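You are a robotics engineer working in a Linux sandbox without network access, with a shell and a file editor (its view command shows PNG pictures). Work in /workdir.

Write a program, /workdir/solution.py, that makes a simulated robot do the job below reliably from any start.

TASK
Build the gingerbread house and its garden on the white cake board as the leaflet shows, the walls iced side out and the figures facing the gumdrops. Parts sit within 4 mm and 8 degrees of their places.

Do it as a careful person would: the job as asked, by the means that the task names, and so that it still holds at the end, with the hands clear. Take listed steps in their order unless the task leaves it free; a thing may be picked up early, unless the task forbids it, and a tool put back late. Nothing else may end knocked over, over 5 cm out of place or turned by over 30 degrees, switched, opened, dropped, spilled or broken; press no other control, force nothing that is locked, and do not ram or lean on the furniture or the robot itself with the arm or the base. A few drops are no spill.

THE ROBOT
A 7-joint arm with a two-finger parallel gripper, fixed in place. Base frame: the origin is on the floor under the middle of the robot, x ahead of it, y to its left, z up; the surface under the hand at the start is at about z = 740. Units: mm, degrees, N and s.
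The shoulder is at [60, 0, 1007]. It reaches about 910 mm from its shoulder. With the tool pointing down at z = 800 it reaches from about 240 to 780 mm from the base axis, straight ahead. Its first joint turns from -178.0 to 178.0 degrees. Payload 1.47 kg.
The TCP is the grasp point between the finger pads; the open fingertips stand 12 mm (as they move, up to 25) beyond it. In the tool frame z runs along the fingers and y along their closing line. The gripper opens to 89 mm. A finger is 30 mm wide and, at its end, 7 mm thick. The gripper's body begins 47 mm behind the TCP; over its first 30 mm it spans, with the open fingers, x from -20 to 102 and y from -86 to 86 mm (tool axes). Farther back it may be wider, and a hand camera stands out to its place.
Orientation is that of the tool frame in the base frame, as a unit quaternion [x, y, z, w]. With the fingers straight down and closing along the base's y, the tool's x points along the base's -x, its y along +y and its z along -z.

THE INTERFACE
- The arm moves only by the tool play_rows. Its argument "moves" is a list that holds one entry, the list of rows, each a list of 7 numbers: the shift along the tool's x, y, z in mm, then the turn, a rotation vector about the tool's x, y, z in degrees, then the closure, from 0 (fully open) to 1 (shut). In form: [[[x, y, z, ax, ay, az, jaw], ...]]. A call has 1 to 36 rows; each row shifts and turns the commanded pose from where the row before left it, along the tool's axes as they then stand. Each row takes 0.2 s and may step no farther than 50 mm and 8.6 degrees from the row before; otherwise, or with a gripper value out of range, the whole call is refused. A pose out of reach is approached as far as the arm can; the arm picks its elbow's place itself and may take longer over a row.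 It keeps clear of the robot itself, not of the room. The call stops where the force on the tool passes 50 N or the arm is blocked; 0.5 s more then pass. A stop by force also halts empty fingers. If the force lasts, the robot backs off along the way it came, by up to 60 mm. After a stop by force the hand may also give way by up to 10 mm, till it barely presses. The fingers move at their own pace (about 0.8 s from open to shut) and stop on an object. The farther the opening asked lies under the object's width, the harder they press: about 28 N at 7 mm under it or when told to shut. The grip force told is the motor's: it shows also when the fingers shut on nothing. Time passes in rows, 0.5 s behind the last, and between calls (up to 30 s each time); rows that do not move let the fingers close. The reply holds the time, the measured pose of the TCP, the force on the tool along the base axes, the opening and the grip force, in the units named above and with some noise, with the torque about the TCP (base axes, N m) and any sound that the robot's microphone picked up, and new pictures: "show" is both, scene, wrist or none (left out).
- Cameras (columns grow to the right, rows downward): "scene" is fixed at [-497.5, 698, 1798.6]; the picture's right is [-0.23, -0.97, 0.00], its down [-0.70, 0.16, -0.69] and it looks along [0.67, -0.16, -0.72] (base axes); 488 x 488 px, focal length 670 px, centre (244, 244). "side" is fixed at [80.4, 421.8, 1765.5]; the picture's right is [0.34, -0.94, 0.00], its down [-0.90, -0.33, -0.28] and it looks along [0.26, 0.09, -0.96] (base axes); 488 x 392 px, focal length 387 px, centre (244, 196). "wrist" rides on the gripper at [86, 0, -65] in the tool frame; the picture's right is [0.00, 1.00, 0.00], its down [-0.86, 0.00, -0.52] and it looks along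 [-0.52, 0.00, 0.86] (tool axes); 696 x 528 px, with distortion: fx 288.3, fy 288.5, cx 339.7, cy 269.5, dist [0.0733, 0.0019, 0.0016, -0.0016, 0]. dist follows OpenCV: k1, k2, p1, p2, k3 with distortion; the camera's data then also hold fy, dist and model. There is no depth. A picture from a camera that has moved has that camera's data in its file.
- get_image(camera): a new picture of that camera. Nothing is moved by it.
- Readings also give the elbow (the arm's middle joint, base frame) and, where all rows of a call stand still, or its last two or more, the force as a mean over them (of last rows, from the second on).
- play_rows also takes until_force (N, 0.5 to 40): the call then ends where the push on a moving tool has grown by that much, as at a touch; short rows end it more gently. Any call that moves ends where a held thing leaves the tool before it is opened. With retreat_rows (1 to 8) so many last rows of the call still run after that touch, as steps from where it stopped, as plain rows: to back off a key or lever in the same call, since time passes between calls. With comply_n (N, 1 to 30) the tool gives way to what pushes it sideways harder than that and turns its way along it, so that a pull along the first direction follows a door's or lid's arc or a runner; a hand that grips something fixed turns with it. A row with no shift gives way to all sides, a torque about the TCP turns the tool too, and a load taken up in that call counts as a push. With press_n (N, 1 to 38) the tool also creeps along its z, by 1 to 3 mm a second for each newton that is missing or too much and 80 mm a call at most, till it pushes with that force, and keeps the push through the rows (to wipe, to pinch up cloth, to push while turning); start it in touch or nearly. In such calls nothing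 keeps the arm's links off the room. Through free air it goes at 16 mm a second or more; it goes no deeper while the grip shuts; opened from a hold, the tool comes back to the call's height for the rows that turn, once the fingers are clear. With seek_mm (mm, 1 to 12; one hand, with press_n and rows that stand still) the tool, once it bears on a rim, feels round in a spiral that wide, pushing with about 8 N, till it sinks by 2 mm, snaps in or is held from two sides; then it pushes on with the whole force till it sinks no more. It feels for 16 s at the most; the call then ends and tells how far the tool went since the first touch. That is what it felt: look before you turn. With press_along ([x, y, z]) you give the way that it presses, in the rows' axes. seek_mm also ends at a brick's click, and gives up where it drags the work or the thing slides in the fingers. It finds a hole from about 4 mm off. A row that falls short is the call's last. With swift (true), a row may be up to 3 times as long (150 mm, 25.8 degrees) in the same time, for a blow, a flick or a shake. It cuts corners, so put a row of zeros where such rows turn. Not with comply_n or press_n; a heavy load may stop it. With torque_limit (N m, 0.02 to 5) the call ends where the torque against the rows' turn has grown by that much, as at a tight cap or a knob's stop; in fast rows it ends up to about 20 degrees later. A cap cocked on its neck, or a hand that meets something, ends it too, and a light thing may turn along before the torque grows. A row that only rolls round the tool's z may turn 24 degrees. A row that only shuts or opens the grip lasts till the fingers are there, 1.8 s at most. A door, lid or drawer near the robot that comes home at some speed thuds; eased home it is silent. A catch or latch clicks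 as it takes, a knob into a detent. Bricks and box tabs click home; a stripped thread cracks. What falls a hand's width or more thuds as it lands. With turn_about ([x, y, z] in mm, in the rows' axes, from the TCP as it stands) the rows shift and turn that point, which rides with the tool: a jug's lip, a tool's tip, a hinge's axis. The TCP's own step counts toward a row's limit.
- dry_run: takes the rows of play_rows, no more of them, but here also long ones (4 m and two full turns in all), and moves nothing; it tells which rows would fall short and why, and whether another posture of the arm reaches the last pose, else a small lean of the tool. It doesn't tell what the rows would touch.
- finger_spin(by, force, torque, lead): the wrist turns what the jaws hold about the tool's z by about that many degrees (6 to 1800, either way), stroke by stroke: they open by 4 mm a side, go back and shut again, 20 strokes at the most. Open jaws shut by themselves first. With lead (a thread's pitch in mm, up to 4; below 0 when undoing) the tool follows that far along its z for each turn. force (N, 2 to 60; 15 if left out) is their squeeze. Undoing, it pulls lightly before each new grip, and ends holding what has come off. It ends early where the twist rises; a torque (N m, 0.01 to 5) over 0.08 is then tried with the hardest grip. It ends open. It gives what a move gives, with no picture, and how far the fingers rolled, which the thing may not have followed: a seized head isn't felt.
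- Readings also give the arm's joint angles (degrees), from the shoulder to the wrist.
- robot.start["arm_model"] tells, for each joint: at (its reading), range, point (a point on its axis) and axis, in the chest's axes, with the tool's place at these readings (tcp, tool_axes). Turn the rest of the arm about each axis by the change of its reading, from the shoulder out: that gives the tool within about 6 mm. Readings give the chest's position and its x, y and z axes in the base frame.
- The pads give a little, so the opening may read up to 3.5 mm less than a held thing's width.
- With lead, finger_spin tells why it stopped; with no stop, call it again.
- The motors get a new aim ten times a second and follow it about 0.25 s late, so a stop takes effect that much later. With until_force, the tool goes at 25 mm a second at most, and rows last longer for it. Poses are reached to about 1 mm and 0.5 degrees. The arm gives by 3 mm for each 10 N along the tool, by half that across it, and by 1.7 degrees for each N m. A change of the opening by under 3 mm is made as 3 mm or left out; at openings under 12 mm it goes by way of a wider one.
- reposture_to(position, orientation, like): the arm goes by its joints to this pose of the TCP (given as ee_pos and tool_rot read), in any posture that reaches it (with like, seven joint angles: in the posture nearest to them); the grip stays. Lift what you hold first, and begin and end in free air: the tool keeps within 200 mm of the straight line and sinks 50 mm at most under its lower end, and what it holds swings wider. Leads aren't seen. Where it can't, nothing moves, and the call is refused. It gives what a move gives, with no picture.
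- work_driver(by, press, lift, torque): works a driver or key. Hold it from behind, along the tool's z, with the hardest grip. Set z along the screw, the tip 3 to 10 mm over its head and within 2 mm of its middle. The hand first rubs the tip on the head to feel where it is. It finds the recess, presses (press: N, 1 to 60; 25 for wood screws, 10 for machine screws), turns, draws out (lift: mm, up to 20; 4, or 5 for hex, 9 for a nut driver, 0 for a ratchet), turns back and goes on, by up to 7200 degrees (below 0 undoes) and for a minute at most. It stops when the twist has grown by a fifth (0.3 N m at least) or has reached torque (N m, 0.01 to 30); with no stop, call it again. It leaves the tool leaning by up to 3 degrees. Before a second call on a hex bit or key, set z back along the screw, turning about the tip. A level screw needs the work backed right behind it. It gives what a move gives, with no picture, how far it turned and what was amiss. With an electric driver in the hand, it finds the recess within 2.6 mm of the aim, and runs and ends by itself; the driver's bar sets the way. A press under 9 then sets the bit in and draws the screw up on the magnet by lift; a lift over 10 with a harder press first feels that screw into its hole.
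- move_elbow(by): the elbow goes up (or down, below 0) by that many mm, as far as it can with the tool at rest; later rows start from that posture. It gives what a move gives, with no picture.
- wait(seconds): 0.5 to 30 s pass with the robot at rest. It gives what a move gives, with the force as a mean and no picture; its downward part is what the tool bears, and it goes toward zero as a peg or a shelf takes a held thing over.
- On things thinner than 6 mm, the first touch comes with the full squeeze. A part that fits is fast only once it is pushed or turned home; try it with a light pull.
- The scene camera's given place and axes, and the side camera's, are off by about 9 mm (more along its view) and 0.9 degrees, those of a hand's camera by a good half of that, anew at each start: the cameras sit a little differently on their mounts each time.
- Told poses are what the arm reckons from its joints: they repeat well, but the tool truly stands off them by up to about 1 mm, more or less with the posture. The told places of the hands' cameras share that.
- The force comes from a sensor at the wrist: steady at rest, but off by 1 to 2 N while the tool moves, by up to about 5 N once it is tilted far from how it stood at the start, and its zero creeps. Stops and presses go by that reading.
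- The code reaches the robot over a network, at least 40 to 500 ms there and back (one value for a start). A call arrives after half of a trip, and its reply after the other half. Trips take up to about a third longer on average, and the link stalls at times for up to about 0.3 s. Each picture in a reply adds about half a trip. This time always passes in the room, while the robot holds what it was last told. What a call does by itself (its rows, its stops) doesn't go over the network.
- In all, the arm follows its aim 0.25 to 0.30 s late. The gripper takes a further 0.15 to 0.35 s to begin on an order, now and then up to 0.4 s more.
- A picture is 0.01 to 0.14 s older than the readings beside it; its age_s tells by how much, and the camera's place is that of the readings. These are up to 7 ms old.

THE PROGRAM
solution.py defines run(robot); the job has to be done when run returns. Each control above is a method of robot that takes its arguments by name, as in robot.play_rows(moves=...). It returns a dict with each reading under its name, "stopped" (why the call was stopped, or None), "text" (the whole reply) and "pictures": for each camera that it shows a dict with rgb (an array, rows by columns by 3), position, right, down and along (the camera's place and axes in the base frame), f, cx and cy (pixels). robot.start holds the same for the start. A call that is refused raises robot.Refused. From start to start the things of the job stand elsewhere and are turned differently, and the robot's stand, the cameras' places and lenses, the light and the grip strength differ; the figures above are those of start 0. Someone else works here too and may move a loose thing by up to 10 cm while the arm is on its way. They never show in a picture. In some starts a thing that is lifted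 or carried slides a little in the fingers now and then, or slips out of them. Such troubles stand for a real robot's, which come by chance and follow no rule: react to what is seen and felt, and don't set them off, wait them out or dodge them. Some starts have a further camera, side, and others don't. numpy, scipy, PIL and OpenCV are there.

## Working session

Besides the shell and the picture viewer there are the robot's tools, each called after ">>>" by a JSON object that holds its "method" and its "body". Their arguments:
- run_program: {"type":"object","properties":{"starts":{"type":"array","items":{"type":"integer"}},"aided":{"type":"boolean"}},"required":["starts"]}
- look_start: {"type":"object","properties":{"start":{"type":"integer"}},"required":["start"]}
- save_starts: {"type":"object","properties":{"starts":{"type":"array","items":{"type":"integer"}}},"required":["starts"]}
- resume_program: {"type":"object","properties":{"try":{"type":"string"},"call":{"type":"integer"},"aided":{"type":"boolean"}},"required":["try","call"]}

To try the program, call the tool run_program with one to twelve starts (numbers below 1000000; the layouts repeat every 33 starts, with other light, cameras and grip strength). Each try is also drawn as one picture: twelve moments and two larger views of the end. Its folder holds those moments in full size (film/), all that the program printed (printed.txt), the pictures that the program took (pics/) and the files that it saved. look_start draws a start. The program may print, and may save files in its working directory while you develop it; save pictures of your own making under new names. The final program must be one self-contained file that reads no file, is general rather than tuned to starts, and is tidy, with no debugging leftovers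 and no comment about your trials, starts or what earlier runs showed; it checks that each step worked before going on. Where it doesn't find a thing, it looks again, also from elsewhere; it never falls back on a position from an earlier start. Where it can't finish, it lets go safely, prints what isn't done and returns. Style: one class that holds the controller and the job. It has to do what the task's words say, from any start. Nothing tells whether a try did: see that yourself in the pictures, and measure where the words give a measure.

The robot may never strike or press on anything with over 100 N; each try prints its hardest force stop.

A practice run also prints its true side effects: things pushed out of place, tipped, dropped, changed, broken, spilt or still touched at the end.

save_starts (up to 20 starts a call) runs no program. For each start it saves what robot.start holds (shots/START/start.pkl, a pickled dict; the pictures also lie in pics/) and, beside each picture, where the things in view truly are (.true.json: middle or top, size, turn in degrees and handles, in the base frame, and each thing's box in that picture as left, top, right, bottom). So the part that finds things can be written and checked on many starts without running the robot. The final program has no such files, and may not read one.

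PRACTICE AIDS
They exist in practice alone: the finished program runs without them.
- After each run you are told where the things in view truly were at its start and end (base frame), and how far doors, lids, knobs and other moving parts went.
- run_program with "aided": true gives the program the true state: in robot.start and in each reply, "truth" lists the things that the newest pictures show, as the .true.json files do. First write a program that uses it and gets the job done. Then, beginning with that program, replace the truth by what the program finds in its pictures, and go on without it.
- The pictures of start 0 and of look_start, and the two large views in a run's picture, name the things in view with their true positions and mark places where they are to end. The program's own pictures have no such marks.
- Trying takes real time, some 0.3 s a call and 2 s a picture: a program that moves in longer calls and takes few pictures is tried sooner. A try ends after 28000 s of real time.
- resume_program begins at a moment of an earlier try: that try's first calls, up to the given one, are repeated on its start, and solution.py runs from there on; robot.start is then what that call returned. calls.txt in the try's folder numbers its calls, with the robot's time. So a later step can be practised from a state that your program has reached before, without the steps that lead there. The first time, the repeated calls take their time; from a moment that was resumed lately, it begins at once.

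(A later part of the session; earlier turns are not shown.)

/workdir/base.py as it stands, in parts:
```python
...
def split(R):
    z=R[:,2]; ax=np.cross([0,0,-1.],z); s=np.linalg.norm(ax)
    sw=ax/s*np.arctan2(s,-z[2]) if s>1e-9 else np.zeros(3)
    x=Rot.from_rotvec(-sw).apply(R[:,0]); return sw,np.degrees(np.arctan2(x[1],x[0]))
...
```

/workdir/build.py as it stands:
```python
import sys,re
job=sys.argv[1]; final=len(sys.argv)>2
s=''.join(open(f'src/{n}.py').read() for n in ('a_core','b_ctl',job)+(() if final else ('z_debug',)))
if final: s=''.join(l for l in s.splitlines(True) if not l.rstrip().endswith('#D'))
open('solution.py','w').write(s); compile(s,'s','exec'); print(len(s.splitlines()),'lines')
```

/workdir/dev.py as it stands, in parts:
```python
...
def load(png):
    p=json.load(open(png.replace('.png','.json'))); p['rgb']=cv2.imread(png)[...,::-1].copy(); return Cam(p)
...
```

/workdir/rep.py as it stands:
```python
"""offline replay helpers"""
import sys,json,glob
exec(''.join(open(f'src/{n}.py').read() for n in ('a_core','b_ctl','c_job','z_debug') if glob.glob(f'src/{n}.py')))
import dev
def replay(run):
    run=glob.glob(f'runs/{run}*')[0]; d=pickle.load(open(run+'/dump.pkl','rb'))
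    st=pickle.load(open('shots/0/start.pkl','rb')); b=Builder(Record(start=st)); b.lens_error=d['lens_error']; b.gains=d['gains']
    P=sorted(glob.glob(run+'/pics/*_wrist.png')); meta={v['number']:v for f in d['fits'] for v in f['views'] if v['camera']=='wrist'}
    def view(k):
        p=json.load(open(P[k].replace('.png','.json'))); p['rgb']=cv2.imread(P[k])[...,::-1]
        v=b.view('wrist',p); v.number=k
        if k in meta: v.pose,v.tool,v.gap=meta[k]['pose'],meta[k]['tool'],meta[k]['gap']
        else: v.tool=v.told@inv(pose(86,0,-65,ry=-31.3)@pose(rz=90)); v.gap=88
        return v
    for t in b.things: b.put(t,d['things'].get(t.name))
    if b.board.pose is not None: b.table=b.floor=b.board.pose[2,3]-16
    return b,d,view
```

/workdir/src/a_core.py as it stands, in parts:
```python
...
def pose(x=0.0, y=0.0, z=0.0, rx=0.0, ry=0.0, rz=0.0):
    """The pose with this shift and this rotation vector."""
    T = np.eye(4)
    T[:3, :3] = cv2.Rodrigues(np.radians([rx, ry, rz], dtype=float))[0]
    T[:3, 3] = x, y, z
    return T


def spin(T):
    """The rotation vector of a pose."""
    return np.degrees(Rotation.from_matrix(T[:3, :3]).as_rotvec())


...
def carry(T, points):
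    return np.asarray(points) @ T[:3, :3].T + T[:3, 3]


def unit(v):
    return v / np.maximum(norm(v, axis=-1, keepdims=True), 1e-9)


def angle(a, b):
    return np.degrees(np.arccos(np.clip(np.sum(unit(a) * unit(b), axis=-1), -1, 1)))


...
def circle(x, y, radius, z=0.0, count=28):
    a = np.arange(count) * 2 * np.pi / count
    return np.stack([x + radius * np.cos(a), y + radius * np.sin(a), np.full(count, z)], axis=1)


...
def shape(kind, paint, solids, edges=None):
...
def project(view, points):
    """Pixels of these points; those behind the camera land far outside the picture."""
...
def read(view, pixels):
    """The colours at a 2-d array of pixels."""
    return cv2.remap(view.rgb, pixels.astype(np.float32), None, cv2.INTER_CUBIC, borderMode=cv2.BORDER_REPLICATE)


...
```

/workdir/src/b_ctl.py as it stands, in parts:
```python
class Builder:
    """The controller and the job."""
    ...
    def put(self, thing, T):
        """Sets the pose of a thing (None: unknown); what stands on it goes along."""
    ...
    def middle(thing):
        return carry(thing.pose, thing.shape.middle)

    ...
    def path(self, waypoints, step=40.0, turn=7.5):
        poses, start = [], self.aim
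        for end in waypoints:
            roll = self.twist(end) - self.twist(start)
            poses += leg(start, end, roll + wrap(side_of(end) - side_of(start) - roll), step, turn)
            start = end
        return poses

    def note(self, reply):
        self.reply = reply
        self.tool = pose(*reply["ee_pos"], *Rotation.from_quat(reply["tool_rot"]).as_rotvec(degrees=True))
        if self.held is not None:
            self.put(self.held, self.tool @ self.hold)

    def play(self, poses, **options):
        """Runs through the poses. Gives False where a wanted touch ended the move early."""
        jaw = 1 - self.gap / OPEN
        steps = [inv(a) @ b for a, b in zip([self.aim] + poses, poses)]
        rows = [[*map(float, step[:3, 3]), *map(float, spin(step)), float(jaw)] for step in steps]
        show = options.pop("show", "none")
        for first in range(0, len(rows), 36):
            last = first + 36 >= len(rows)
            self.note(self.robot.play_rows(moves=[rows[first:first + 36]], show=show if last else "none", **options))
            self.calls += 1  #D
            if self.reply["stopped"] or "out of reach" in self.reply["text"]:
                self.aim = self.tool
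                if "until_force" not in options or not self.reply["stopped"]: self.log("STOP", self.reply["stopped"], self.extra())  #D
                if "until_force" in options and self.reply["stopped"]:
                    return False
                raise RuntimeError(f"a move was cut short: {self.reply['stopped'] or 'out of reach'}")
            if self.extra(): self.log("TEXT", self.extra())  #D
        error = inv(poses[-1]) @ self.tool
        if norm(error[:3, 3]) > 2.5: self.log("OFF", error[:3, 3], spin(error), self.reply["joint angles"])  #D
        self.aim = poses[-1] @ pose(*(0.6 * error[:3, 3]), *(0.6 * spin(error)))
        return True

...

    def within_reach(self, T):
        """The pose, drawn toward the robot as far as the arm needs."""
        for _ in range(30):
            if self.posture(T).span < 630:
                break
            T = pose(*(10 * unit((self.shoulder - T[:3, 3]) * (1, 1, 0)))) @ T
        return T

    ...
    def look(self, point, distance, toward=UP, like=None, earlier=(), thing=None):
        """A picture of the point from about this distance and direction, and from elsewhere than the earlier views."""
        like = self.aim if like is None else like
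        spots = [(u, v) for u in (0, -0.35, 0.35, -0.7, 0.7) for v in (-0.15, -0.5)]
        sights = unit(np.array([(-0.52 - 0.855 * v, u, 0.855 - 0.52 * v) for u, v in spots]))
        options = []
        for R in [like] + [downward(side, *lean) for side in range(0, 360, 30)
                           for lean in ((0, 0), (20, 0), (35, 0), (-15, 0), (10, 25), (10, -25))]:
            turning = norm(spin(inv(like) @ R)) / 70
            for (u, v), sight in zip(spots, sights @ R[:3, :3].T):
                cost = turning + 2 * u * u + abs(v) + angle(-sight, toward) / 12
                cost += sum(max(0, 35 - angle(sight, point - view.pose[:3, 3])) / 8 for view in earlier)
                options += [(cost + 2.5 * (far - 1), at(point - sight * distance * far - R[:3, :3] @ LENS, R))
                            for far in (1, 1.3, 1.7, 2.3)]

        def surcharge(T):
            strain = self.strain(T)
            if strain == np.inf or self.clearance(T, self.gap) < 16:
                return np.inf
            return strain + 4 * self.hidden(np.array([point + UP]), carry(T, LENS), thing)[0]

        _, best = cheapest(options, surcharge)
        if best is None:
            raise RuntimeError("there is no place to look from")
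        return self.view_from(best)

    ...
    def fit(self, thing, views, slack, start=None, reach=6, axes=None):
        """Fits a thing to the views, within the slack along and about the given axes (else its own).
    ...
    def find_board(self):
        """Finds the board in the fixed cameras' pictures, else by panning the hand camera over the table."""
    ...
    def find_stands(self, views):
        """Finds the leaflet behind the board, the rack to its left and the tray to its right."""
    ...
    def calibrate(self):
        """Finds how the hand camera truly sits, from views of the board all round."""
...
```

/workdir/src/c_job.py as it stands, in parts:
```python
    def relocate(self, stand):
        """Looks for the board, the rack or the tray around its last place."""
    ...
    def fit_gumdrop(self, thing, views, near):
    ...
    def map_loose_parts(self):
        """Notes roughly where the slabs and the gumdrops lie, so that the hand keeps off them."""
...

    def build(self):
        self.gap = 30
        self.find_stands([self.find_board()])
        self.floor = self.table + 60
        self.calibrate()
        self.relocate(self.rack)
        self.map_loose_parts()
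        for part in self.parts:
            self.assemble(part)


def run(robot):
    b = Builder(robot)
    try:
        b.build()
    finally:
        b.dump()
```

```bash
cd /workdir && cat > t14.py <<'E'
import pickle,glob,numpy as np
from scipy.spatial.transform import Rotation as R
np.set_printoptions(suppress=True,precision=2,linewidth=200)
o=pickle.load(open(sorted(glob.glob('runs/*/out.pkl'))[-1],'rb'))
p=np.array([468.9,213.8,992.2]); Q=R.from_quat([0,1,0,0])
for t in o:
    for r in t[1]:
        r=np.round(r,1); p=p+Q.apply(r[:3]); Q=Q*R.from_rotvec(r[3:6],degrees=True)
    print(f"{t[0]:8s}",p,t[2],t[2]-p,(Q.inv()*R.from_quat(t[3])).as_rotvec(degrees=True),t[4] if 'jaw' in t[0] else '')
E
python t14.py
```

```text
init     [468.9 213.8 992.2] [469.0, 213.7, 992.4] [ 0.1 -0.1  0.2] [ 0.1  -0.06  0.01] 
x        [468.81 213.98 992.2 ] [468.9, 213.7, 992.4] [ 0.09 -0.28  0.2 ] [ 0.1  -0.06  0.01] 
x        [468.72 214.16 992.2 ] [468.9, 213.7, 992.4] [ 0.18 -0.46  0.2 ] [ 0.1  -0.06  0.01] 
x        [468.64 214.34 992.2 ] [468.9, 213.7, 992.4] [ 0.26 -0.64  0.2 ] [ 0.1  -0.06  0.01] 
x        [468.55 214.52 992.2 ] [468.0, 215.2, 992.4] [-0.55  0.68  0.2 ] [ 0.1  -0.06  0.01] 
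x        [468.46 214.7  992.2 ] [468.1, 215.1, 992.5] [-0.36  0.4   0.3 ] [ 0.1  -0.06  0.01] 
x        [468.37 214.88 992.2 ] [468.1, 215.1, 992.4] [-0.27  0.22  0.2 ] [ 0.1  -0.06  0.01] 
x        [468.29 215.06 992.2 ] [468.1, 215.1, 992.4] [-0.19  0.04  0.2 ] [ 0.1  -0.06  0.01] 
x        [468.2  215.24 992.2 ] [468.1, 215.1, 992.4] [-0.1  -0.14  0.2 ] [ 0.1  -0.06  0.01] 
x        [468.11 215.42 992.2 ] [468.1, 215.1, 992.4] [-0.01 -0.32  0.2 ] [ 0.1  -0.06  0.01] 
x        [468.02 215.6  992.2 ] [468.2, 215.3, 992.5] [ 0.18 -0.3   0.3 ] [ 0.1  -0.06  0.01] 
x        [467.94 215.78 992.2 ] [468.6, 216.0, 992.4] [0.66 0.22 0.2 ] [ 0.1  -0.06  0.01] 
x        [467.85 215.96 992.2 ] [468.6, 216.0, 992.4] [0.75 0.04 0.2 ] [ 0.1  -0.06  0.01] 
x        [467.76 216.14 992.2 ] [467.3, 216.4, 992.5] [-0.46  0.26  0.3 ] [ 0.1  -0.06  0.01] 
x        [467.67 216.32 992.2 ] [467.3, 216.3, 992.4] [-0.37 -0.02  0.2 ] [ 0.1  -0.06  0.01] 
x        [467.58 216.5  992.2 ] [467.3, 216.3, 992.4] [-0.28 -0.2   0.2 ] [ 0.1  -0.06  0.01] 
x        [467.5  216.68 992.2 ] [467.3, 216.3, 992.4] [-0.2  -0.38  0.2 ] [ 0.1  -0.06  0.01] 
x        [467.41 216.86 992.2 ] [467.6, 217.4, 992.4] [0.19 0.54 0.2 ] [ 0.1  -0.06  0.01] 
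x        [467.32 217.04 992.2 ] [467.7, 217.3, 992.5] [0.38 0.26 0.3 ] [ 0.1  -0.06  0.01] 
x        [467.23 217.22 992.2 ] [467.7, 217.3, 992.4] [0.47 0.08 0.2 ] [ 0.1  -0.06  0.01] 
x        [467.15 217.4  992.2 ] [467.7, 217.3, 992.4] [ 0.55 -0.1   0.2 ] [ 0.1  -0.06  0.01] 
x        [467.06 217.57 992.2 ] [466.5, 217.6, 992.6] [-0.56  0.03  0.4 ] [ 0.1  -0.06  0.01] 
x        [466.97 217.75 992.2 ] [466.6, 217.5, 992.5] [-0.37 -0.25  0.3 ] [ 0.1  -0.06  0.01] 
x        [466.88 217.93 992.2 ] [466.9, 218.7, 992.3] [0.02 0.77 0.1 ] [ 0.1  -0.06  0.01] 
x        [466.8  218.11 992.2 ] [466.9, 218.6, 992.4] [0.1  0.49 0.2 ] [ 0.1  -0.06  0.01] 
rx       [466.8  218.11 992.2 ] [466.9, 218.6, 992.3] [0.1  0.49 0.1 ] [-0.   -0.06  0.01] 
rx       [466.8  218.11 992.2 ] [466.9, 218.6, 992.3] [0.1  0.49 0.1 ] [-0.1  -0.06  0.01] 
rx       [466.8  218.11 992.2 ] [466.9, 218.6, 992.3] [0.1  0.49 0.1 ] [-0.2  -0.06  0.01] 
rx       [466.8  218.11 992.2 ] [466.9, 218.6, 992.3] [0.1  0.49 0.1 ] [-0.3  -0.06  0.01] 
rx       [466.8  218.11 992.2 ] [467.0, 218.5, 992.2] [0.2  0.39 0.  ] [0.03 0.21 0.01] 
rx       [466.8  218.11 992.2 ] [467.0, 218.5, 992.4] [0.2  0.39 0.2 ] [-0.07  0.21  0.01] 
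rx       [466.8  218.11 992.2 ] [467.2, 218.5, 992.2] [0.4  0.39 0.  ] [ 0.1  -0.23  0.01] 
rx       [466.8  218.11 992.2 ] [467.1, 218.6, 992.3] [0.3  0.49 0.1 ] [ 0.   -0.23  0.01] 
rx       [466.8  218.11 992.2 ] [467.0, 218.6, 992.3] [0.2  0.49 0.1 ] [-0.1  -0.23  0.01] 
rx       [466.8  218.11 992.2 ] [467.0, 218.6, 992.3] [0.2  0.49 0.1 ] [-0.2  -0.23  0.01] 
rx       [466.8  218.11 992.2 ] [467.2, 218.6, 992.4] [0.4  0.49 0.2 ] [0.04 0.1  0.01] 
rx       [466.8  218.11 992.2 ] [467.1, 218.6, 992.3] [0.3  0.49 0.1 ] [-0.06  0.1   0.01] 
rx       [466.8  218.11 992.2 ] [467.1, 218.6, 992.3] [0.3  0.49 0.1 ] [-0.16  0.1   0.01] 
rx       [466.8  218.11 992.2 ] [467.1, 218.6, 992.3] [0.3  0.49 0.1 ] [-0.26  0.1   0.01] 
rx       [466.8  218.11 992.2 ] [467.1, 218.6, 992.3] [0.3  0.49 0.1 ] [-0.36  0.1   0.01] 
rx       [466.8  218.11 992.2 ] [467.1, 218.8, 992.4] [0.3  0.69 0.2 ] [-0.13 -0.24  0.01] 
rz       [466.8  218.11 992.2 ] [467.2, 218.7, 992.3] [0.4  0.59 0.1 ] [-0.13 -0.24 -0.09] 
rz       [466.8  218.11 992.2 ] [467.2, 218.7, 992.3] [0.4  0.59 0.1 ] [-0.13 -0.24 -0.19] 
rz       [466.8  218.11 992.2 ] [467.2, 218.7, 992.3] [0.4  0.59 0.1 ] [-0.13 -0.24 -0.29] 
rz       [466.8  218.11 992.2 ] [467.2, 218.7, 992.4] [0.4  0.59 0.2 ] [-0.07 -0.14  0.12] 
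rz       [466.8  218.11 992.2 ] [467.2, 218.7, 992.4] [0.4  0.59 0.2 ] [-0.07 -0.14  0.02] 
rz       [466.8  218.11 992.2 ] [467.2, 218.7, 992.4] [0.4  0.59 0.2 ] [-0.07 -0.14 -0.08] 
rz       [466.8  218.11 992.2 ] [467.2, 218.7, 992.3] [0.4  0.59 0.1 ] [-0.07 -0.14 -0.18] 
rz       [466.8  218.11 992.2 ] [467.2, 218.7, 992.4] [0.4  0.59 0.2 ] [-0.07 -0.14 -0.28] 
rz       [466.8  218.11 992.2 ] [467.2, 218.7, 992.4] [0.4  0.59 0.2 ] [-0.13 -0.23  0.1 ] 
rz       [466.8  218.11 992.2 ] [467.2, 218.7, 992.4] [0.4  0.59 0.2 ] [-0.13 -0.23 -0.  ] 
rz       [466.8  218.11 992.2 ] [467.2, 218.7, 992.4] [0.4  0.59 0.2 ] [-0.13 -0.23 -0.1 ] 
rz       [466.8  218.11 992.2 ] [467.2, 218.7, 992.4] [0.4  0.59 0.2 ] [-0.13 -0.23 -0.2 ] 
rz       [466.8  218.11 992.2 ] [467.2, 218.7, 992.4] [0.4  0.59 0.2 ] [-0.13 -0.23 -0.3 ] 
rz       [466.8  218.11 992.2 ] [467.2, 218.7, 992.4] [0.4  0.59 0.2 ] [-0.13 -0.22  0.11] 
rz       [466.8  218.11 992.2 ] [467.2, 218.7, 992.4] [0.4  0.59 0.2 ] [-0.13 -0.22  0.01] 
rz       [466.8  218.11 992.2 ] [467.2, 218.7, 992.4] [0.4  0.59 0.2 ] [-0.13 -0.22 -0.09] 
r.14mm   [465.31 221.39 992.2 ] [465.2, 221.8, 992.7] [-0.11  0.41  0.5 ] [-0.13 -0.22 -0.09] 
r.04d    [465.31 221.39 992.2 ] [465.6, 222.0, 992.7] [0.29 0.61 0.5 ] [ 1.74 -0.06 -0.09] 
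r.14d    [465.31 221.39 992.2 ] [465.6, 221.8, 992.2] [0.29 0.41 0.  ] [ 0.06  0.21 -0.09] 
r.044d   [465.31 221.39 992.2 ] [465.4, 222.2, 991.9] [ 0.09  0.81 -0.3 ] [0.06 0.18 1.4 ] 
r.04mm   [465.31 221.39 992.2 ] [465.4, 222.2, 991.9] [ 0.09  0.81 -0.3 ] [0.06 0.18 1.4 ] 
open     [465.31 221.39 992.2 ] [465.4, 222.2, 991.9] [ 0.09  0.81 -0.3 ] [0.06 0.18 1.4 ] 
jaw0.704 [465.31 221.39 992.2 ] [465.4, 222.2, 991.9] [ 0.09  0.81 -0.3 ] [0.06 0.18 1.4 ] 26.5
open     [465.31 221.39 992.2 ] [465.4, 222.2, 991.9] [ 0.09  0.81 -0.3 ] [0.06 0.18 1.4 ] 
jaw0.696 [465.31 221.39 992.2 ] [465.4, 222.2, 991.9] [ 0.09  0.81 -0.3 ] [0.06 0.18 1.4 ] 27.3
open     [465.31 221.39 992.2 ] [465.4, 222.2, 991.9] [ 0.09  0.81 -0.3 ] [0.06 0.18 1.4 ] 
jaw0.7   [465.31 221.39 992.2 ] [465.4, 222.2, 991.9] [ 0.09  0.81 -0.3 ] [0.06 0.18 1.4 ] 26.5
open     [465.31 221.39 992.2 ] [465.4, 222.2, 991.9] [ 0.09  0.81 -0.3 ] [0.06 0.18 1.4 ] 
jaw0.7004 [465.31 221.39 992.2 ] [465.4, 222.2, 991.9] [ 0.09  0.81 -0.3 ] [0.06 0.18 1.4 ] 26.5
rand     [460.91 221.82 995.76] [460.8, 221.4, 995.9] [-0.11 -0.42  0.14] [0.08 0.16 1.45] 
rand     [463.68 224.82 995.76] [464.1, 224.8, 995.2] [ 0.42 -0.02 -0.56] [-0.31 -0.13  1.68] 
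rand     [454.51 226.96 993.92] [454.4, 226.9, 993.8] [-0.11 -0.06 -0.12] [-0.27 -0.18  1.38] 
rand     [454.65 223.22 997.4 ] [454.6, 223.6, 997.6] [-0.05  0.38  0.2 ] [-0.14 -0.04  1.23] 
rand     [452.37 224.54 993.41] [452.3, 224.9, 993.4] [-0.07  0.36 -0.01] [-0.12  0.17  1.32] 
rand     [449.49 226.25 996.49] [449.8, 226.4, 996.5] [0.31 0.15 0.01] [-0.23  0.    1.68] 
rand     [455.21 228.97 993.23] [455.3, 229.6, 993.3] [0.09 0.63 0.07] [0.09 0.06 1.45] 
rand     [452.22 229.13 994.15] [452.8, 229.3, 994.2] [0.58 0.17 0.05] [-0.17  0.31  1.51] 
rand     [459.78 225.45 991.41] [460.1, 226.0, 992.1] [0.32 0.55 0.69] [-0.18 -0.09  1.43] 
rand     [455.92 220.62 991.29] [455.6, 220.9, 991.4] [-0.32  0.28  0.11] [-0.08 -0.08  1.4 ] 
rand     [452.46 216.75 994.33] [451.9, 217.1, 994.3] [-0.56  0.35 -0.03] [0.01 0.07 1.54] 
rand     [460.99 215.69 995.2 ] [460.7, 215.0, 995.7] [-0.29 -0.69  0.5 ] [-0.16  0.04  1.17] 
rand     [468.   217.95 995.43] [468.4, 217.4, 995.7] [ 0.4  -0.55  0.27] [-0.17  0.03  1.49] 
rand     [464.56 224.48 994.  ] [464.6, 224.9, 993.6] [ 0.04  0.42 -0.4 ] [-0.37 -0.12  1.37] 
rand     [468.61 224.83 992.34] [468.5, 224.4, 992.8] [-0.11 -0.43  0.46] [-0.42 -0.02  1.61] 
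rand     [473.12 233.63 996.81] [473.1, 233.6, 996.4] [-0.02 -0.03 -0.41] [-0.36 -0.11  1.17] 
rand     [482.   231.29 993.02] [482.5, 230.5, 993.2] [ 0.5  -0.79  0.18] [-0.22  0.    1.62] 
rand     [486.75 238.05 995.16] [486.9, 237.4, 994.9] [ 0.15 -0.65 -0.26] [-0.35 -0.14  1.49] 
rand     [492.61 232.42 993.38] [493.3, 231.5, 994.1] [ 0.69 -0.92  0.72] [-0.1  -0.01  1.22] 
rand     [491.16 236.64 990.47] [491.7, 235.6, 990.6] [ 0.54 -1.04  0.13] [-0.41 -0.17  1.77] 
rand     [491.   234.45 986.43] [491.1, 233.9, 986.5] [ 0.1  -0.55  0.07] [-0.18 -0.34  1.42] 
rand     [484.55 237.94 990.04] [484.4, 237.4, 990.2] [-0.15 -0.54  0.16] [-0.22 -0.24  1.23] 
rand     [483.5  242.65 992.4 ] [483.8, 242.3, 992.2] [ 0.3  -0.35 -0.2 ] [-0.12 -0.1   1.48] 
rand     [478.7  248.52 993.  ] [479.4, 248.3, 993.4] [ 0.7  -0.22  0.4 ] [-0.12 -0.15  1.5 ] 
rand     [485.45 249.26 996.65] [485.9, 248.9, 996.1] [ 0.45 -0.36 -0.55] [-0.25  0.    1.48] 
rand     [486.68 240.8  998.66] [486.9, 240.5, 998.7] [ 0.22 -0.3   0.04] [-0.29 -0.04  1.4 ] 
rand     [478.27 245.37 996.87] [478.9, 245.2, 996.6] [ 0.63 -0.17 -0.27] [ 0.06 -0.11  1.58] 
rand     [485.3  248.44 994.92] [486.0, 247.5, 995.0] [ 0.7  -0.94  0.08] [-0.34  0.13  1.39] 
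rand     [483.29 253.98 996.9 ] [484.3, 253.2, 997.2] [ 1.01 -0.78  0.3 ] [-0.2   0.02  1.69] 
rand     [485.52 261.64 996.38] [486.2, 261.5, 996.9] [ 0.68 -0.14  0.52] [-0.07 -0.09  1.52] 
big      [ 448.04  283.8  1002.04] [449.0, 284.3, 1002.1] [0.96 0.5  0.06] [-0.17 -0.18  1.25] 
still    [ 448.04  283.8  1002.04] [449.6, 284.2, 1002.1] [1.56 0.4  0.06] [-0.11 -0.08  1.25] 
back     [487.25 264.78 996.65] [488.6, 264.1, 996.5] [ 1.35 -0.68 -0.15] [-0.32  0.36  1.5 ] 
big      [529.11 270.35 994.22] [530.4, 268.8, 994.0] [ 1.29 -1.55 -0.22] [-0.17 -0.18  1.22] 
still    [529.11 270.35 994.22] [530.4, 268.8, 994.1] [ 1.29 -1.55 -0.12] [-0.17 -0.18  1.22] 
back     [487.21 265.07 996.69] [488.3, 264.2, 996.3] [ 1.09 -0.87 -0.39] [-0.22  0.29  1.5 ] 
big      [447.73 253.23 998.14] [448.5, 254.2, 998.1] [ 0.77  0.97 -0.04] [-0.08 -0.05  1.07] 
still    [447.73 253.23 998.14] [448.6, 254.2, 998.1] [ 0.87  0.97 -0.04] [-0.08 -0.05  1.07] 
back     [487.89 262.45 996.3 ] [489.1, 262.0, 996.3] [ 1.21 -0.45 -0.  ] [-0.2   0.13  1.6 ] 
big      [ 476.99  309.32 1003.15] [479.1, 309.4, 1004.1] [2.11 0.08 0.95] [-0.15 -0.25  1.57] 
still    [ 476.99  309.32 1003.15] [479.0, 309.0, 1003.7] [ 2.01 -0.32  0.55] [-0.1  -0.14  1.63] 
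back     [491.4  263.43 996.17] [492.4, 263.0, 995.7] [ 1.   -0.43 -0.47] [-0.24  0.03  1.35] 
big      [498.33 274.2  997.03] [500.4, 273.2, 996.8] [ 2.07 -1.   -0.23] [-0.06  0.09  1.22] 
still    [498.33 274.2  997.03] [500.2, 273.1, 996.7] [ 1.87 -1.1  -0.33] [-0.06  0.09  1.22] 
back     [490.77 263.85 996.27] [491.5, 262.8, 996.5] [ 0.73 -1.05  0.23] [-0.19  0.13  1.51] 
big      [492.6  230.11 991.8 ] [493.0, 229.2, 991.3] [ 0.4  -0.91 -0.5 ] [-0.44 -0.    1.43] 
still    [492.6  230.11 991.8 ] [493.0, 229.4, 991.2] [ 0.4  -0.71 -0.6 ] [-0.44 -0.    1.43] 
back     [489.89 263.78 996.33] [491.0, 263.8, 996.2] [ 1.11  0.02 -0.13] [-0.3  -0.06  1.25] 
```

```bash
cd /workdir
cat > t15.py <<'E'
"""rectify faces: t15.py run name call k"""
exec(open('rep.py').read())
tiles=[]
for spec in sys.argv[1:]:
    run,name,num,face=spec.split(':'); num=int(num); face=float(face)
    b,d,view=replay(run); v=view(num)
    fs=[f for f in d['fits'] if f['name']==name and any(w['number']==num and w['camera']=='wrist' for w in f['views'])]
    th=[t for t in b.parts if t.name==name][0]
    T=fs[0]['T'] if fs else b.rack.pose@th.seat
    face=3.5*np.sign(carry(inv(T),v.pose[:3,3])[1]) if face==0 else face
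    hw,hh=th.shape.corners[:,0].max()+6,th.shape.corners[:,2].max()+6; k=min(780/2/hw,640/(hh+4))
    X,Z=np.meshgrid((np.arange(780)-390)/k,hh-np.arange(640)/k)
    im=read(v,project(v,carry(T,np.stack([X,X*0+face,Z],-1)))); im=(255*np.clip(im/200,0,1)**.7).astype('u1')[...,::-1].copy()
    o=th.shape.solids[0][0][:,::2]; cv2.polylines(im,[np.round(np.c_[o[:,0]*k+390,(hh-o[:,1])*k]*8).astype('i4')],True,(255,255,0),1,cv2.LINE_AA,3)
    for x in range(-80,81,10):
        for z in range(0,121,10): cv2.circle(im,(int(x*k+390),int((hh-z)*k)),1,(0,255,0),-1)
    cv2.putText(im,f"{spec} eye {carry(inv(T),v.pose[:3,3]).round()}",(3,14),0,.5,(0,255,255)); tiles.append(im)
tiles+=[tiles[0]*0]*(len(tiles)%2)
cv2.imwrite('v/a.png',np.vstack([np.hstack(tiles[i:i+2]) for i in range(0,len(tiles),2)]))
E
python - <<'E'
import pickle
for r in ('015_start1','015_start2'):
    d=pickle.load(open(f'runs/{r}/dump.pkl','rb'))
    print([(f['name'],f['call'],[v['number'] for v in f['views']]) for f in d['fits'] if 'gable' in f['name']])
E
```

```text
[('door gable', 19, [17, 18]), ('door gable', 28, [19]), ('door gable', 28, [19]), ('door gable', 29, [20]), ('door gable', 29, [20]), ('door gable', 39, [21, 22]), ('back gable', 41, [23, 24]), ('back gable', 46, [25]), ('back gable', 46, [25]), ('back gable', 47, [26]), ('back gable', 47, [26])]
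[('door gable', 19, [17, 18]), ('door gable', 24, [19]), ('door gable', 24, [19]), ('door gable', 33, [20, 21]), ('back gable', 35, [22, 23]), ('back gable', 44, [24]), ('back gable', 44, [24])]
```

```bash
cd /workdir && python t15.py "015_start1:door gable:17:0" "015_start1:door gable:22:0" "015_start1:back gable:23:0" "015_start2:door gable:17:0" "015_start2:door gable:21:0" "015_start2:back gable:22:0"
```

```text
(no output)
```

View /workdir/v/a.png

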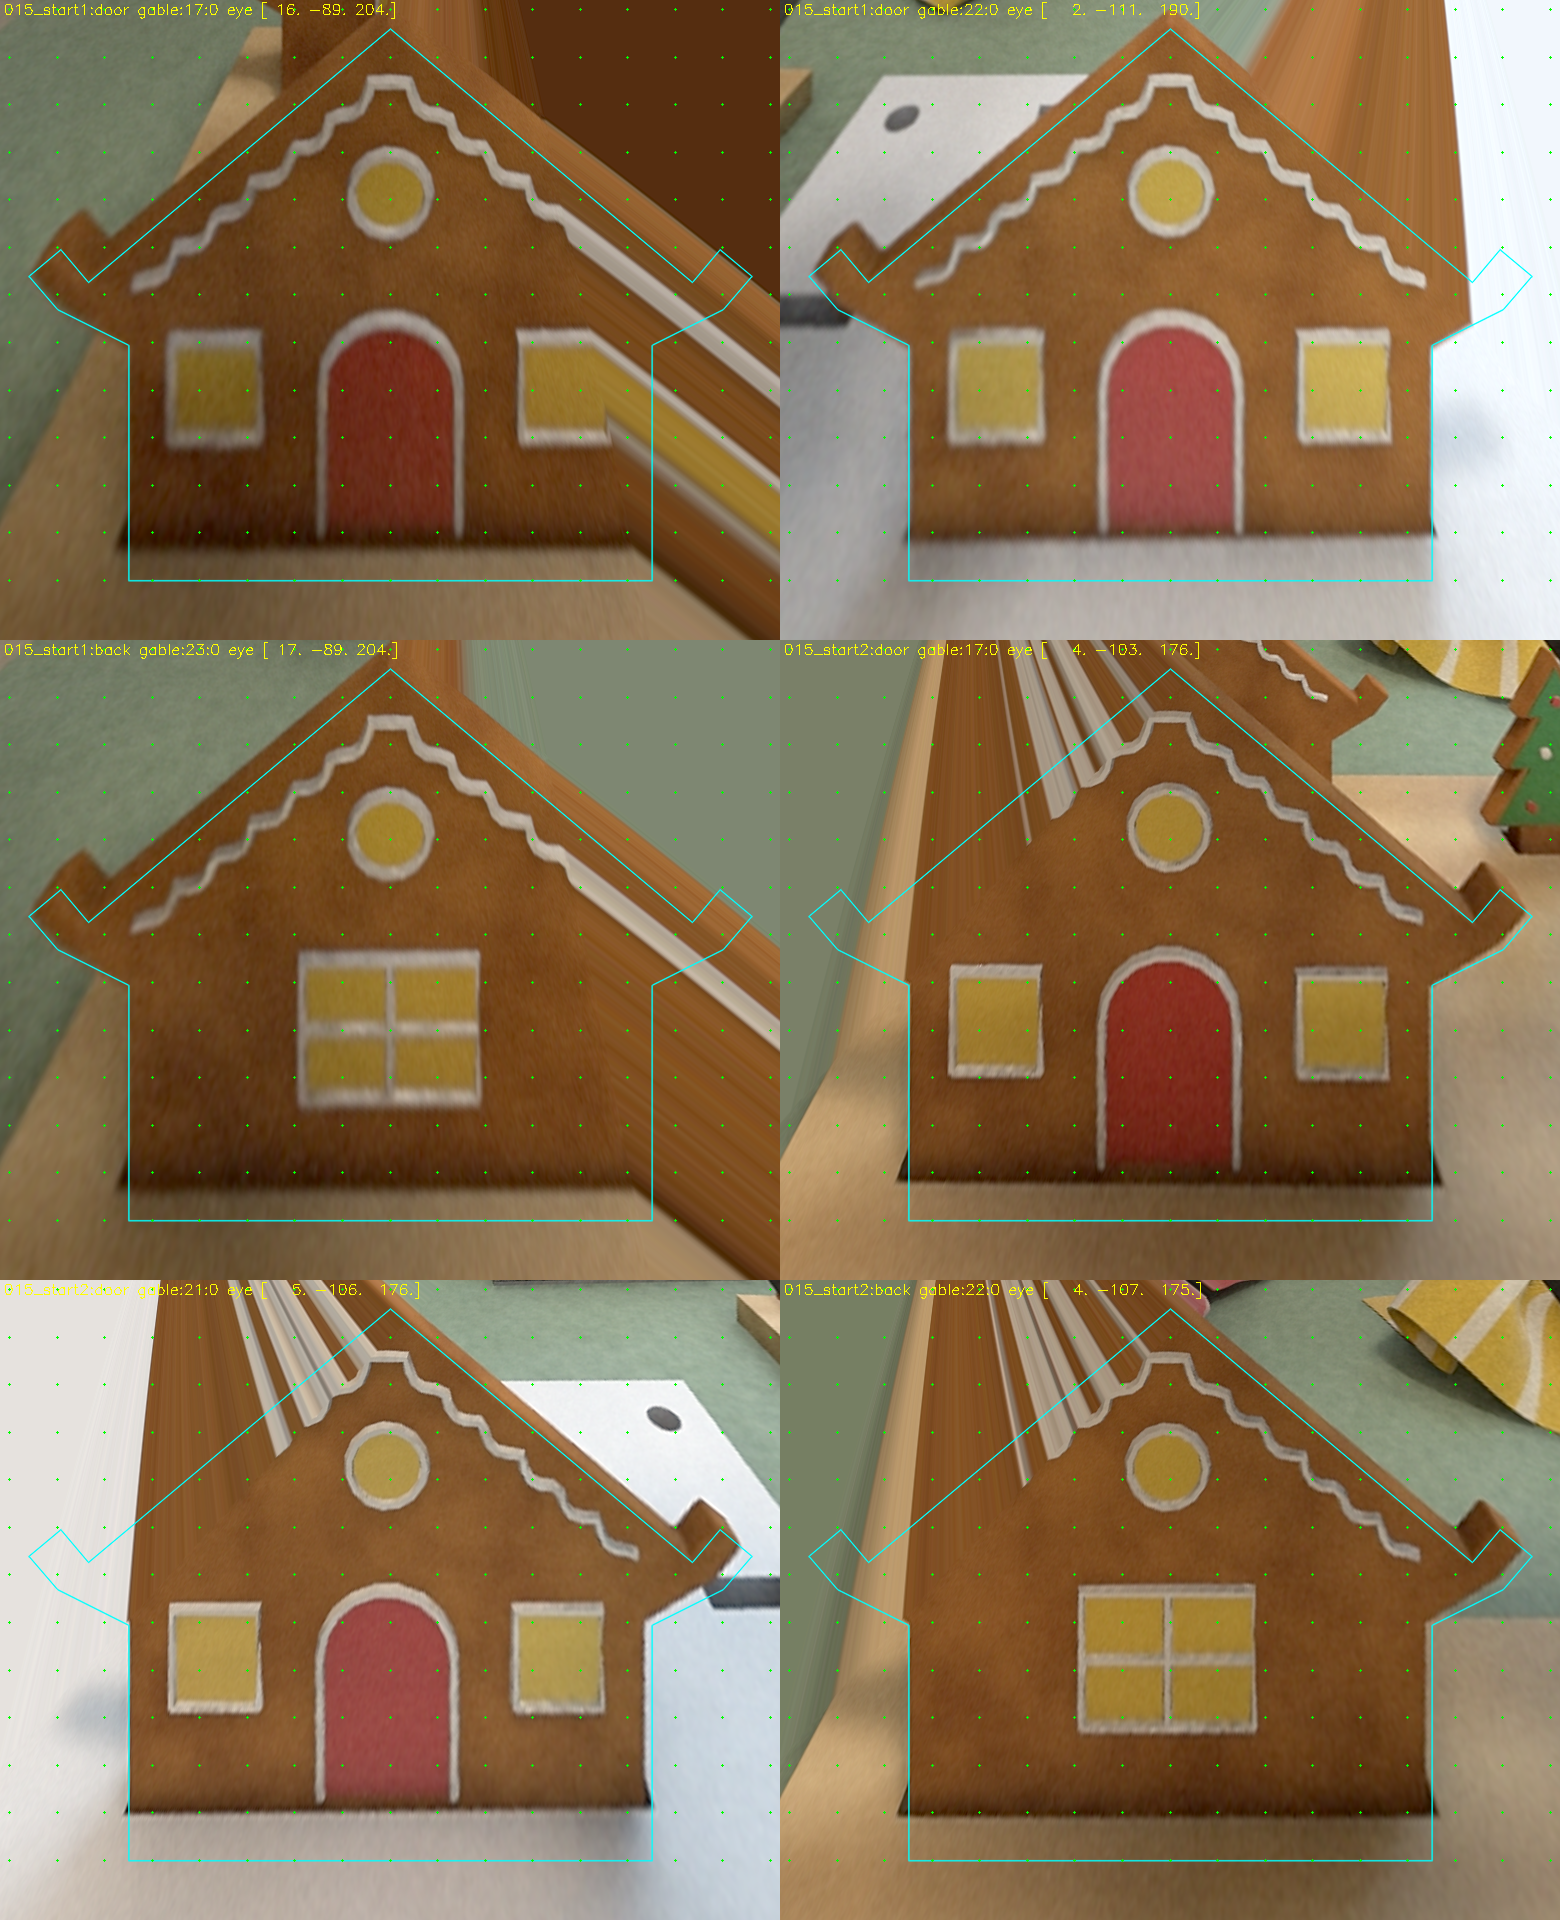

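```bash
cd /workdir && python - <<'E'
s=open('src/b_ctl.py').read()
a=s.index("    def play(self, poses, **options):"); b=s.index("    def within_reach")
s=s[:a]+'''    def play(self, poses, show="none", **options):
        """Runs through the poses. Gives False where a wanted touch ended the move early.

        The robot rounds each row, so the rows are rounded here and each makes up for the one before."""
        for first in range(0, len(poses), 36):
            rows, aims = [], [self.aim]
            for T in poses[first:first + 36]:
                step = inv(aims[-1]) @ T
                rows.append([*step[:3, 3].round(1).tolist(), *spin(step).round(2).tolist(), float(1 - self.gap / OPEN)])
                aims.append(aims[-1] @ pose(*rows[-1][:6]))
            self.note(self.robot.play_rows(moves=[rows], show=show if first + 36 >= len(poses) else "none", **options))
            self.calls += 1  #D
            self.aim, stopped = aims[-1], self.reply["stopped"]
            if stopped or "out of reach" in self.reply["text"]:
                self.aim = self.tool
                if "until_force" not in options or not stopped: self.log("STOP", stopped, self.extra())  #D
                if stopped and "until_force" in options:
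                    return False
                raise RuntimeError(f"a move was cut short: {stopped or 'out of reach'}")
            if self.extra(): self.log("TEXT", self.extra())  #D
        error = inv(self.aim) @ self.tool
        if norm(error[:3, 3]) > 2.5: self.log("OFF", error[:3, 3], spin(error), self.reply["joint angles"])  #D
        if not any(rows[-1][:6]):
            self.aim = self.aim @ pose(*(0.25 * error[:3, 3]), *(0.25 * spin(error)))
        return True

    def move(self, *waypoints, step=40.0, rest=1, **options):
        poses = self.path(waypoints, step)
        return self.play(poses + poses[-1:] * rest, **options)

'''+s[b:]
s=s.replace('''        sights = unit(np.array([(-0.52 - 0.855 * v, u, 0.855 - 0.52 * v) for u, v in spots]))
        options = []
''','''        sights = unit(np.array([(-0.52 - 0.855 * v, u, 0.855 - 0.52 * v) for u, v in spots]))
        size = np.degrees(np.arctan2(thing.shape.radius, distance)) if thing else 0
        spill = [max(0, size + np.degrees(np.arctan(max(abs(u) * 0.8, -v))) - 40) / 4 for u, v in spots]
        options = []
''').replace('''            for (u, v), sight in zip(spots, sights @ R[:3, :3].T):
                cost = turning + 2 * u * u + abs(v) + angle(-sight, toward) / 12''','''            for (u, v), outside, sight in zip(spots, spill, sights @ R[:3, :3].T):
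                cost = turning + 2 * u * u + abs(v) + outside + angle(-sight, toward) / 12''')
s=s.replace("spots = [(u, v) for u in (0, -0.35, 0.35, -0.7, 0.7) for v in (-0.15, -0.5)]","spots = [(u, v) for u in (0, -0.35, 0.35, -0.7, 0.7) for v in (-0.15, -0.45)]")
open('src/b_ctl.py','w').write(s)
c=open('src/c_job.py').read()
i=c.index("    def build(self):")
open('src/x_shapes.py','w').write(c[:i]+'''    def build(self):
        self.gap = 30
        self.find_stands([self.find_board()])
        self.floor = self.table + 60
        self.calibrate()
        self.relocate(self.rack)
        self.map_loose_parts()
        for k in (0, 2, 11, 12, 13, 14, 4, 6, 7, 15, 16, 17, 18, 19):
            thing = self.parts[k]; views = []; stand = thing.on or self.tray
            for d in ((0, -1.6, 1), (0.9, -0.7, 1), (-0.9, -0.7, 1), (0.6, 0.9, 1), (0, 0, 1))[:5 if k < 16 else 3]:
                views.append(self.look(self.middle(thing), 105 + 0.8 * thing.shape.radius, stand.pose[:3, :3] @ d, earlier=views, thing=thing))
            T, score = self.fit_gumdrop(thing, views, thing.pose[:3, 3]) if k >= 15 else self.fit(thing, views, HANDLING[thing.kind].slack, reach=8)
            self.log(thing.name, (inv(thing.pose) @ T)[:3, 3], spin(inv(thing.pose) @ T), score, [v.number for v in views])
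            self.kept.append((thing.name, T, [v.number for v in views]))
            self.put(thing, T)


def run(robot):
    b = Builder(robot)
    try:
        b.build()
    finally:
        b.dump()
''')
E
python build.py x_shapes
```

```text
1298 lines
```

>>> {"method": "run_program", "body": {"starts": [1,2]}}

```text
start 1: the program ran to its end; ended at 387 s after 89 calls; force stops 0; side effects: none; picture: runs/018_start1/film.png
truly, at the start (base frame, mm): slotted cake board middle [460.0, -70.0, 748.0], turned -90.0 degrees; back gable middle [545.0, 262.0, 804.0], turned -90.0 degrees; door gable middle [475.0, 262.0, 804.0], turned -90.0 degrees; gingerbread wall middle [405.0, 284.0, 779.0], turned -90.0 degrees; gingerbread wall middle [405.0, 156.0, 779.0], turned -90.0 degrees; gingerbread tree middle [545.0, 128.0, 786.0], turned -90.0 degrees; gingerbread tree middle [475.0, 128.0, 786.0], turned -90.0 degrees; gingerbread man middle [340.0, 170.0, 779.0], turned -90.0 degrees; gingerbread snowman middle [340.0, 270.0, 780.0], turned -90.0 degrees; roof slab middle [530.0, -346.0, 767.0], turned -94.0 degrees; roof slab middle [440.0, -340.0, 767.0], turned -94.0 degrees; long candy stick middle [367.0, -336.0, 768.0], turned -4.0 degrees; short candy stick middle [535.0, -482.0, 775.0], turned 86.0 degrees; short candy stick middle [487.0, -479.0, 775.0], turned 86.0 degrees; short candy stick middle [439.0, -476.0, 775.0], turned 86.0 degrees; short candy stick middle [391.0, -473.0, 775.0], turned 86.0 degrees
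truly, at the end (base frame, mm): slotted cake board middle [460.0, -70.0, 748.0], turned -90.0 degrees; back gable middle [545.0, 262.0, 804.0], turned -90.0 degrees; door gable middle [475.0, 262.0, 804.0], turned -90.0 degrees; gingerbread wall middle [405.0, 284.0, 779.0], turned -90.0 degrees; gingerbread wall middle [405.0, 156.0, 779.0], turned -90.0 degrees; gingerbread tree middle [545.0, 128.0, 786.0], turned -90.0 degrees; gingerbread tree middle [475.0, 128.0, 786.0], turned -90.0 degrees; gingerbread man middle [340.0, 170.0, 779.0], turned -90.0 degrees; gingerbread snowman middle [340.0, 270.0, 780.0], turned -90.0 degrees; roof slab middle [530.0, -346.0, 767.0], turned -94.0 degrees; roof slab middle [440.0, -340.0, 767.0], turned -94.0 degrees; long candy stick middle [367.0, -336.0, 768.0], turned -4.0 degrees; short candy stick middle [535.0, -482.0, 775.0], turned 86.0 degrees; short candy stick middle [487.0, -479.0, 775.0], turned 86.0 degrees; short candy stick middle [439.0, -476.0, 775.0], turned 86.0 degrees; short candy stick middle [391.0, -473.0, 775.0], turned 86.0 degrees
cpu 26 calls 88 shots 81

start 2: the program crashed; ended at 258 s after 63 calls; force stops 0; side effects: none; picture: runs/018_start2/film.png
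truly, at the start (base frame, mm): slotted cake board middle [484.0, 79.0, 748.0], turned -90.0 degrees; back gable middle [595.0, 412.0, 804.0], turned -90.0 degrees; door gable middle [525.0, 412.0, 804.0], turned -90.0 degrees; gingerbread wall middle [455.0, 434.0, 779.0], turned -90.0 degrees; gingerbread wall middle [455.0, 306.0, 779.0], turned -90.0 degrees; gingerbread tree middle [595.0, 278.0, 786.0], turned -90.0 degrees; gingerbread tree middle [525.0, 278.0, 786.0], turned -90.0 degrees; gingerbread man middle [390.0, 320.0, 779.0], turned -90.0 degrees; gingerbread snowman middle [390.0, 420.0, 780.0], turned -90.0 degrees; roof slab middle [618.0, -205.0, 767.0], turned -94.0 degrees; roof slab middle [529.0, -199.0, 767.0], turned -94.0 degrees; long candy stick middle [456.0, -194.0, 768.0], turned -4.0 degrees; short candy stick middle [622.0, -341.0, 775.0], turned 86.0 degrees; short candy stick middle [574.0, -337.0, 775.0], turned 86.0 degrees; short candy stick middle [526.0, -334.0, 775.0], turned 86.0 degrees; short candy stick middle [478.0, -331.0, 775.0], turned 86.0 degrees
truly, at the end (base frame, mm): slotted cake board middle [484.0, 79.0, 748.0], turned -90.0 degrees; back gable middle [595.0, 412.0, 804.0], turned -90.0 degrees; door gable middle [525.0, 412.0, 804.0], turned -90.0 degrees; gingerbread wall middle [455.0, 434.0, 779.0], turned -90.0 degrees; gingerbread wall middle [455.0, 306.0, 779.0], turned -90.0 degrees; gingerbread tree middle [595.0, 278.0, 786.0], turned -90.0 degrees; gingerbread tree middle [525.0, 278.0, 786.0], turned -90.0 degrees; gingerbread man middle [390.0, 320.0, 779.0], turned -90.0 degrees; gingerbread snowman middle [390.0, 420.0, 780.0], turned -90.0 degrees; roof slab middle [618.0, -205.0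, 767.0], turned -94.0 degrees; roof slab middle [529.0, -199.0, 767.0], turned -94.0 degrees; long candy stick middle [456.0, -194.0, 768.0], turned -4.0 degrees; short candy stick middle [622.0, -341.0, 775.0], turned 86.0 degrees; short candy stick middle [574.0, -337.0, 775.0], turned 86.0 degrees; short candy stick middle [526.0, -334.0, 775.0], turned 86.0 degrees; short candy stick middle [478.0, -331.0, 775.0], turned 86.0 degrees
cpu 19 calls 62 shots 62
Traceback (most recent call last):
  File "solution.py", line 1280, in run
    b.build()
    ~~~~~~~^^
  File "solution.py", line 1270, in build
    views.append(self.look(self.middle(thing), 105 + 0.8 * thing.shape.radius, stand.pose[:3, :3] @ d, earlier=views, thing=thing))
                 ~~~~~~~~~^^^^^^^^^^^^^^^^^^^^^^^^^^^^^^^^^^^^^^^^^^^^^^^^^^^^^^^^^^^^^^^^^^^^^^^^^^^^^^^^^^^^^^^^^^^^^^^^^^^^^^^^
  File "solution.py", line 670, in look
    return self.view_from(best)
           ~~~~~~~~~~~~~~^^^^^^
  File "solution.py", line 641, in view_from
    self.travel(T, rest=2, show="wrist")
    ~~~~~~~~~~~^^^^^^^^^^^^^^^^^^^^^^^^^
  File "solution.py", line 610, in travel
    self.move(*best, **options)
    ~~~~~~~~~^^^^^^^^^^^^^^^^^^
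  File "solution.py", line 576, in move
    return self.play(poses + poses[-1:] * rest, **options)
           ~~~~~~~~~^^^^^^^^^^^^^^^^^^^^^^^^^^^^^^^^^^^^^^
  File "solution.py", line 566, in play
    raise RuntimeError(f"a move was cut short: {stopped or 'out of reach'}")
RuntimeError: a move was cut short: out of reach
```

```bash
cd /workdir; for r in runs/018*; do grep -v spots $r/log.txt | cut -c1-200 | tail -24; done
```

```text
[11 47s] white [154.16 152.59 150.  ] [460.01 -69.4  756.  ] -90.54
[13 53s] relocate rack [-0.45  2.92  8.74] 0.8
[17 64s]   refresh tray [-0.36 -0.73  4.08] [-0.01  0.   -0.6 ] 0.49
[17 64s]   slab right roof slab [ 530.39 -345.51  755.97] 85.77 0.87 0.65 -474.24
[17 64s]   slab left roof slab [ 439.89 -338.8   756.96] 85.89 0.47 0.69 -376.9
[24 104s] door gable [-0.06 -0.7   0.02] [0.14 0.35 0.08] 0.71 [17, 18, 19, 20, 21]
[31 140s] left wall [ 0.34  0.04 -0.91] [-0.3   0.08 -0.09] 0.63 [22, 23, 24, 25, 26]
[38 175s] left tree [ 0.17  0.86 -0.27] [ 0.11 -0.02  0.25] 0.53 [27, 28, 29, 30, 31]
[45 208s] right tree [-0.36  1.03  0.15] [ 0.11 -0.12  0.58] 0.47 [32, 33, 34, 35, 36]
[50 226s] man [ 1.62  0.52 -0.6 ] [-0.31  0.06 -0.06] 0.57 [37, 38, 39, 40, 41]
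[55 242s] snowman [ 2.13 -0.18  1.01] [ 0.46 -0.06  0.82] 0.52 [42, 43, 44, 45, 46]
[60 266s] right roof slab [-0.06  0.05  0.11] [ 0.86 -0.17  0.04] 0.72 [47, 48, 49, 50, 51]
[65 292s] ridge stick [-0.05  0.39  6.82] [-0.   -0.02 -0.93] 0.76 [52, 53, 54, 55, 56]
[70 309s] back left post [ 0.29 -0.87  3.34] [ 0.36 -0.03 -0.  ] 0.4 [57, 58, 59, 60, 61]
[75 329s]   gumdrop red gumdrop [ 233.64 -136.64    9.52] axis [-0.02 -0.    1.  ] 0.8 next 0.54
[75 329s] red gumdrop [-0.58 -0.2  -0.48] [-1.16 -0.34  0.  ] 0.8 [62, 63, 64, 65, 66]
[78 345s]   gumdrop yellow gumdrop [ 152.5  -107.99   -6.41] axis [-1.    0.07  0.03] 0.8 next 0.58
[78 345s] yellow gumdrop [-0.38 -0.06 -0.4 ] [-64.6   69.9   66.91] 0.8 [67, 68, 69]
[82 364s]   gumdrop green gumdrop [361.58 -39.84   9.4 ] axis [-0.02  0.01  1.  ] 0.8 next 0.54
[82 364s] green gumdrop [-1.95 -0.62 -0.6 ] [-1.31  0.6  -0.  ] 0.8 [70, 71, 72]
[85 373s]   gumdrop orange gumdrop [372.   -77.12   9.34] axis [-0.01  0.04  1.  ] 0.55 next 0.47
[85 373s] orange gumdrop [-1.31 -0.97 -0.39] [-0.93  1.63  0.02] 0.6 [73, 74, 75]
[88 387s]   gumdrop purple gumdrop [145.49  15.36  -4.7 ] axis [ 0.4  -0.02 -0.91] 0.78 next 0.56
[88 387s] purple gumdrop [-0.49 -3.18  1.24] [115.27 114.38 -24.72] 0.78 [76, 77, 78]
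[0 0s] guesses [(array([486.18,  60.63]), -89, 0.88), (array([485.27,  80.97]), -90, 0.48), (array([481.11,  75.73]), -90, 0.46)]
[1 7s] elbow [-83.6, -33.6, 56.6, 115.4, 27.9, 85.2, 65.0]
[1 8s] elbow [-38.8, -16.5, 25.2, 116.9, 7.2, 78.1, 83.5] ['out of reach, approached as far as the arm can: row 1']
[2 12s] board [483.25  80.68 763.07] -89.85 0.99
[3 16s] leaflet [269.39 227.65 -10.38] 1.91 0.78
[4 20s] tray [317.58  38.18  -0.01] -4.24 0.92
[5 24s] rack [-291.33    7.05   -0.39] -0.31 0.87
[11 46s] calibration [ 1.9   1.28 -7.25  0.    0.    0.01 -1.75 -0.76  6.9   0.27  0.34 -0.  ] [0.99, 1.0, 0.99, 1.0, 0.99, 0.99]
[11 46s] white [157.97 164.51 175.03] [484.53  78.78 755.82] -89.84
[13 51s] relocate rack [ 2.42  0.74 -9.36] 0.84
[17 64s]   refresh tray [ 1.61  2.33 -5.12] [0.01 0.   0.01] 0.91
[17 64s]   slab right roof slab [ 529.26 -198.64  755.89] 85.93 0.7 0.95 -781.23
[17 64s]   slab left roof slab [ 619.54 -205.02  755.67] 85.94 0.34 0.93 -578.58
[22 86s] door gable [-0.33 -0.49  0.22] [-0.22  0.06  0.03] 0.76 [17, 18, 19, 20, 21]
[27 115s] left wall [ 0.02 -1.04  0.11] [-0.82  0.05 -0.15] 0.69 [22, 23, 24, 25, 26]
[33 146s] left tree [-0.52 -0.61  0.28] [-0.21  0.05  0.53] 0.6 [27, 28, 29, 30, 31]
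[38 164s] right tree [-0.5  -0.28  0.25] [-0.26 -0.1   0.36] 0.64 [32, 33, 34, 35, 36]
[43 182s] man [-0.56 -0.13  0.52] [ 0.07  0.13 -0.09] 0.65 [37, 38, 39, 40, 41]
[48 198s] snowman [-0.25  0.14  1.33] [ 0.13 -0.07  0.03] 0.59 [42, 43, 44, 45, 46]
[53 226s] right roof slab [ 0.36 -0.54 -0.08] [ 0.56  0.18 -0.04] 0.85 [47, 48, 49, 50, 51]
[58 243s] ridge stick [ 0.45 -0.39 -0.19] [-0.   -0.04 -0.01] 0.87 [52, 53, 54, 55, 56]
[62 258s] STOP None ['out of reach, approached as far as the arm can: row 8 (row 8: joint 1 at its end (1 is at the shoulder); short by 4.0 mm and 4.0 degrees)']
```

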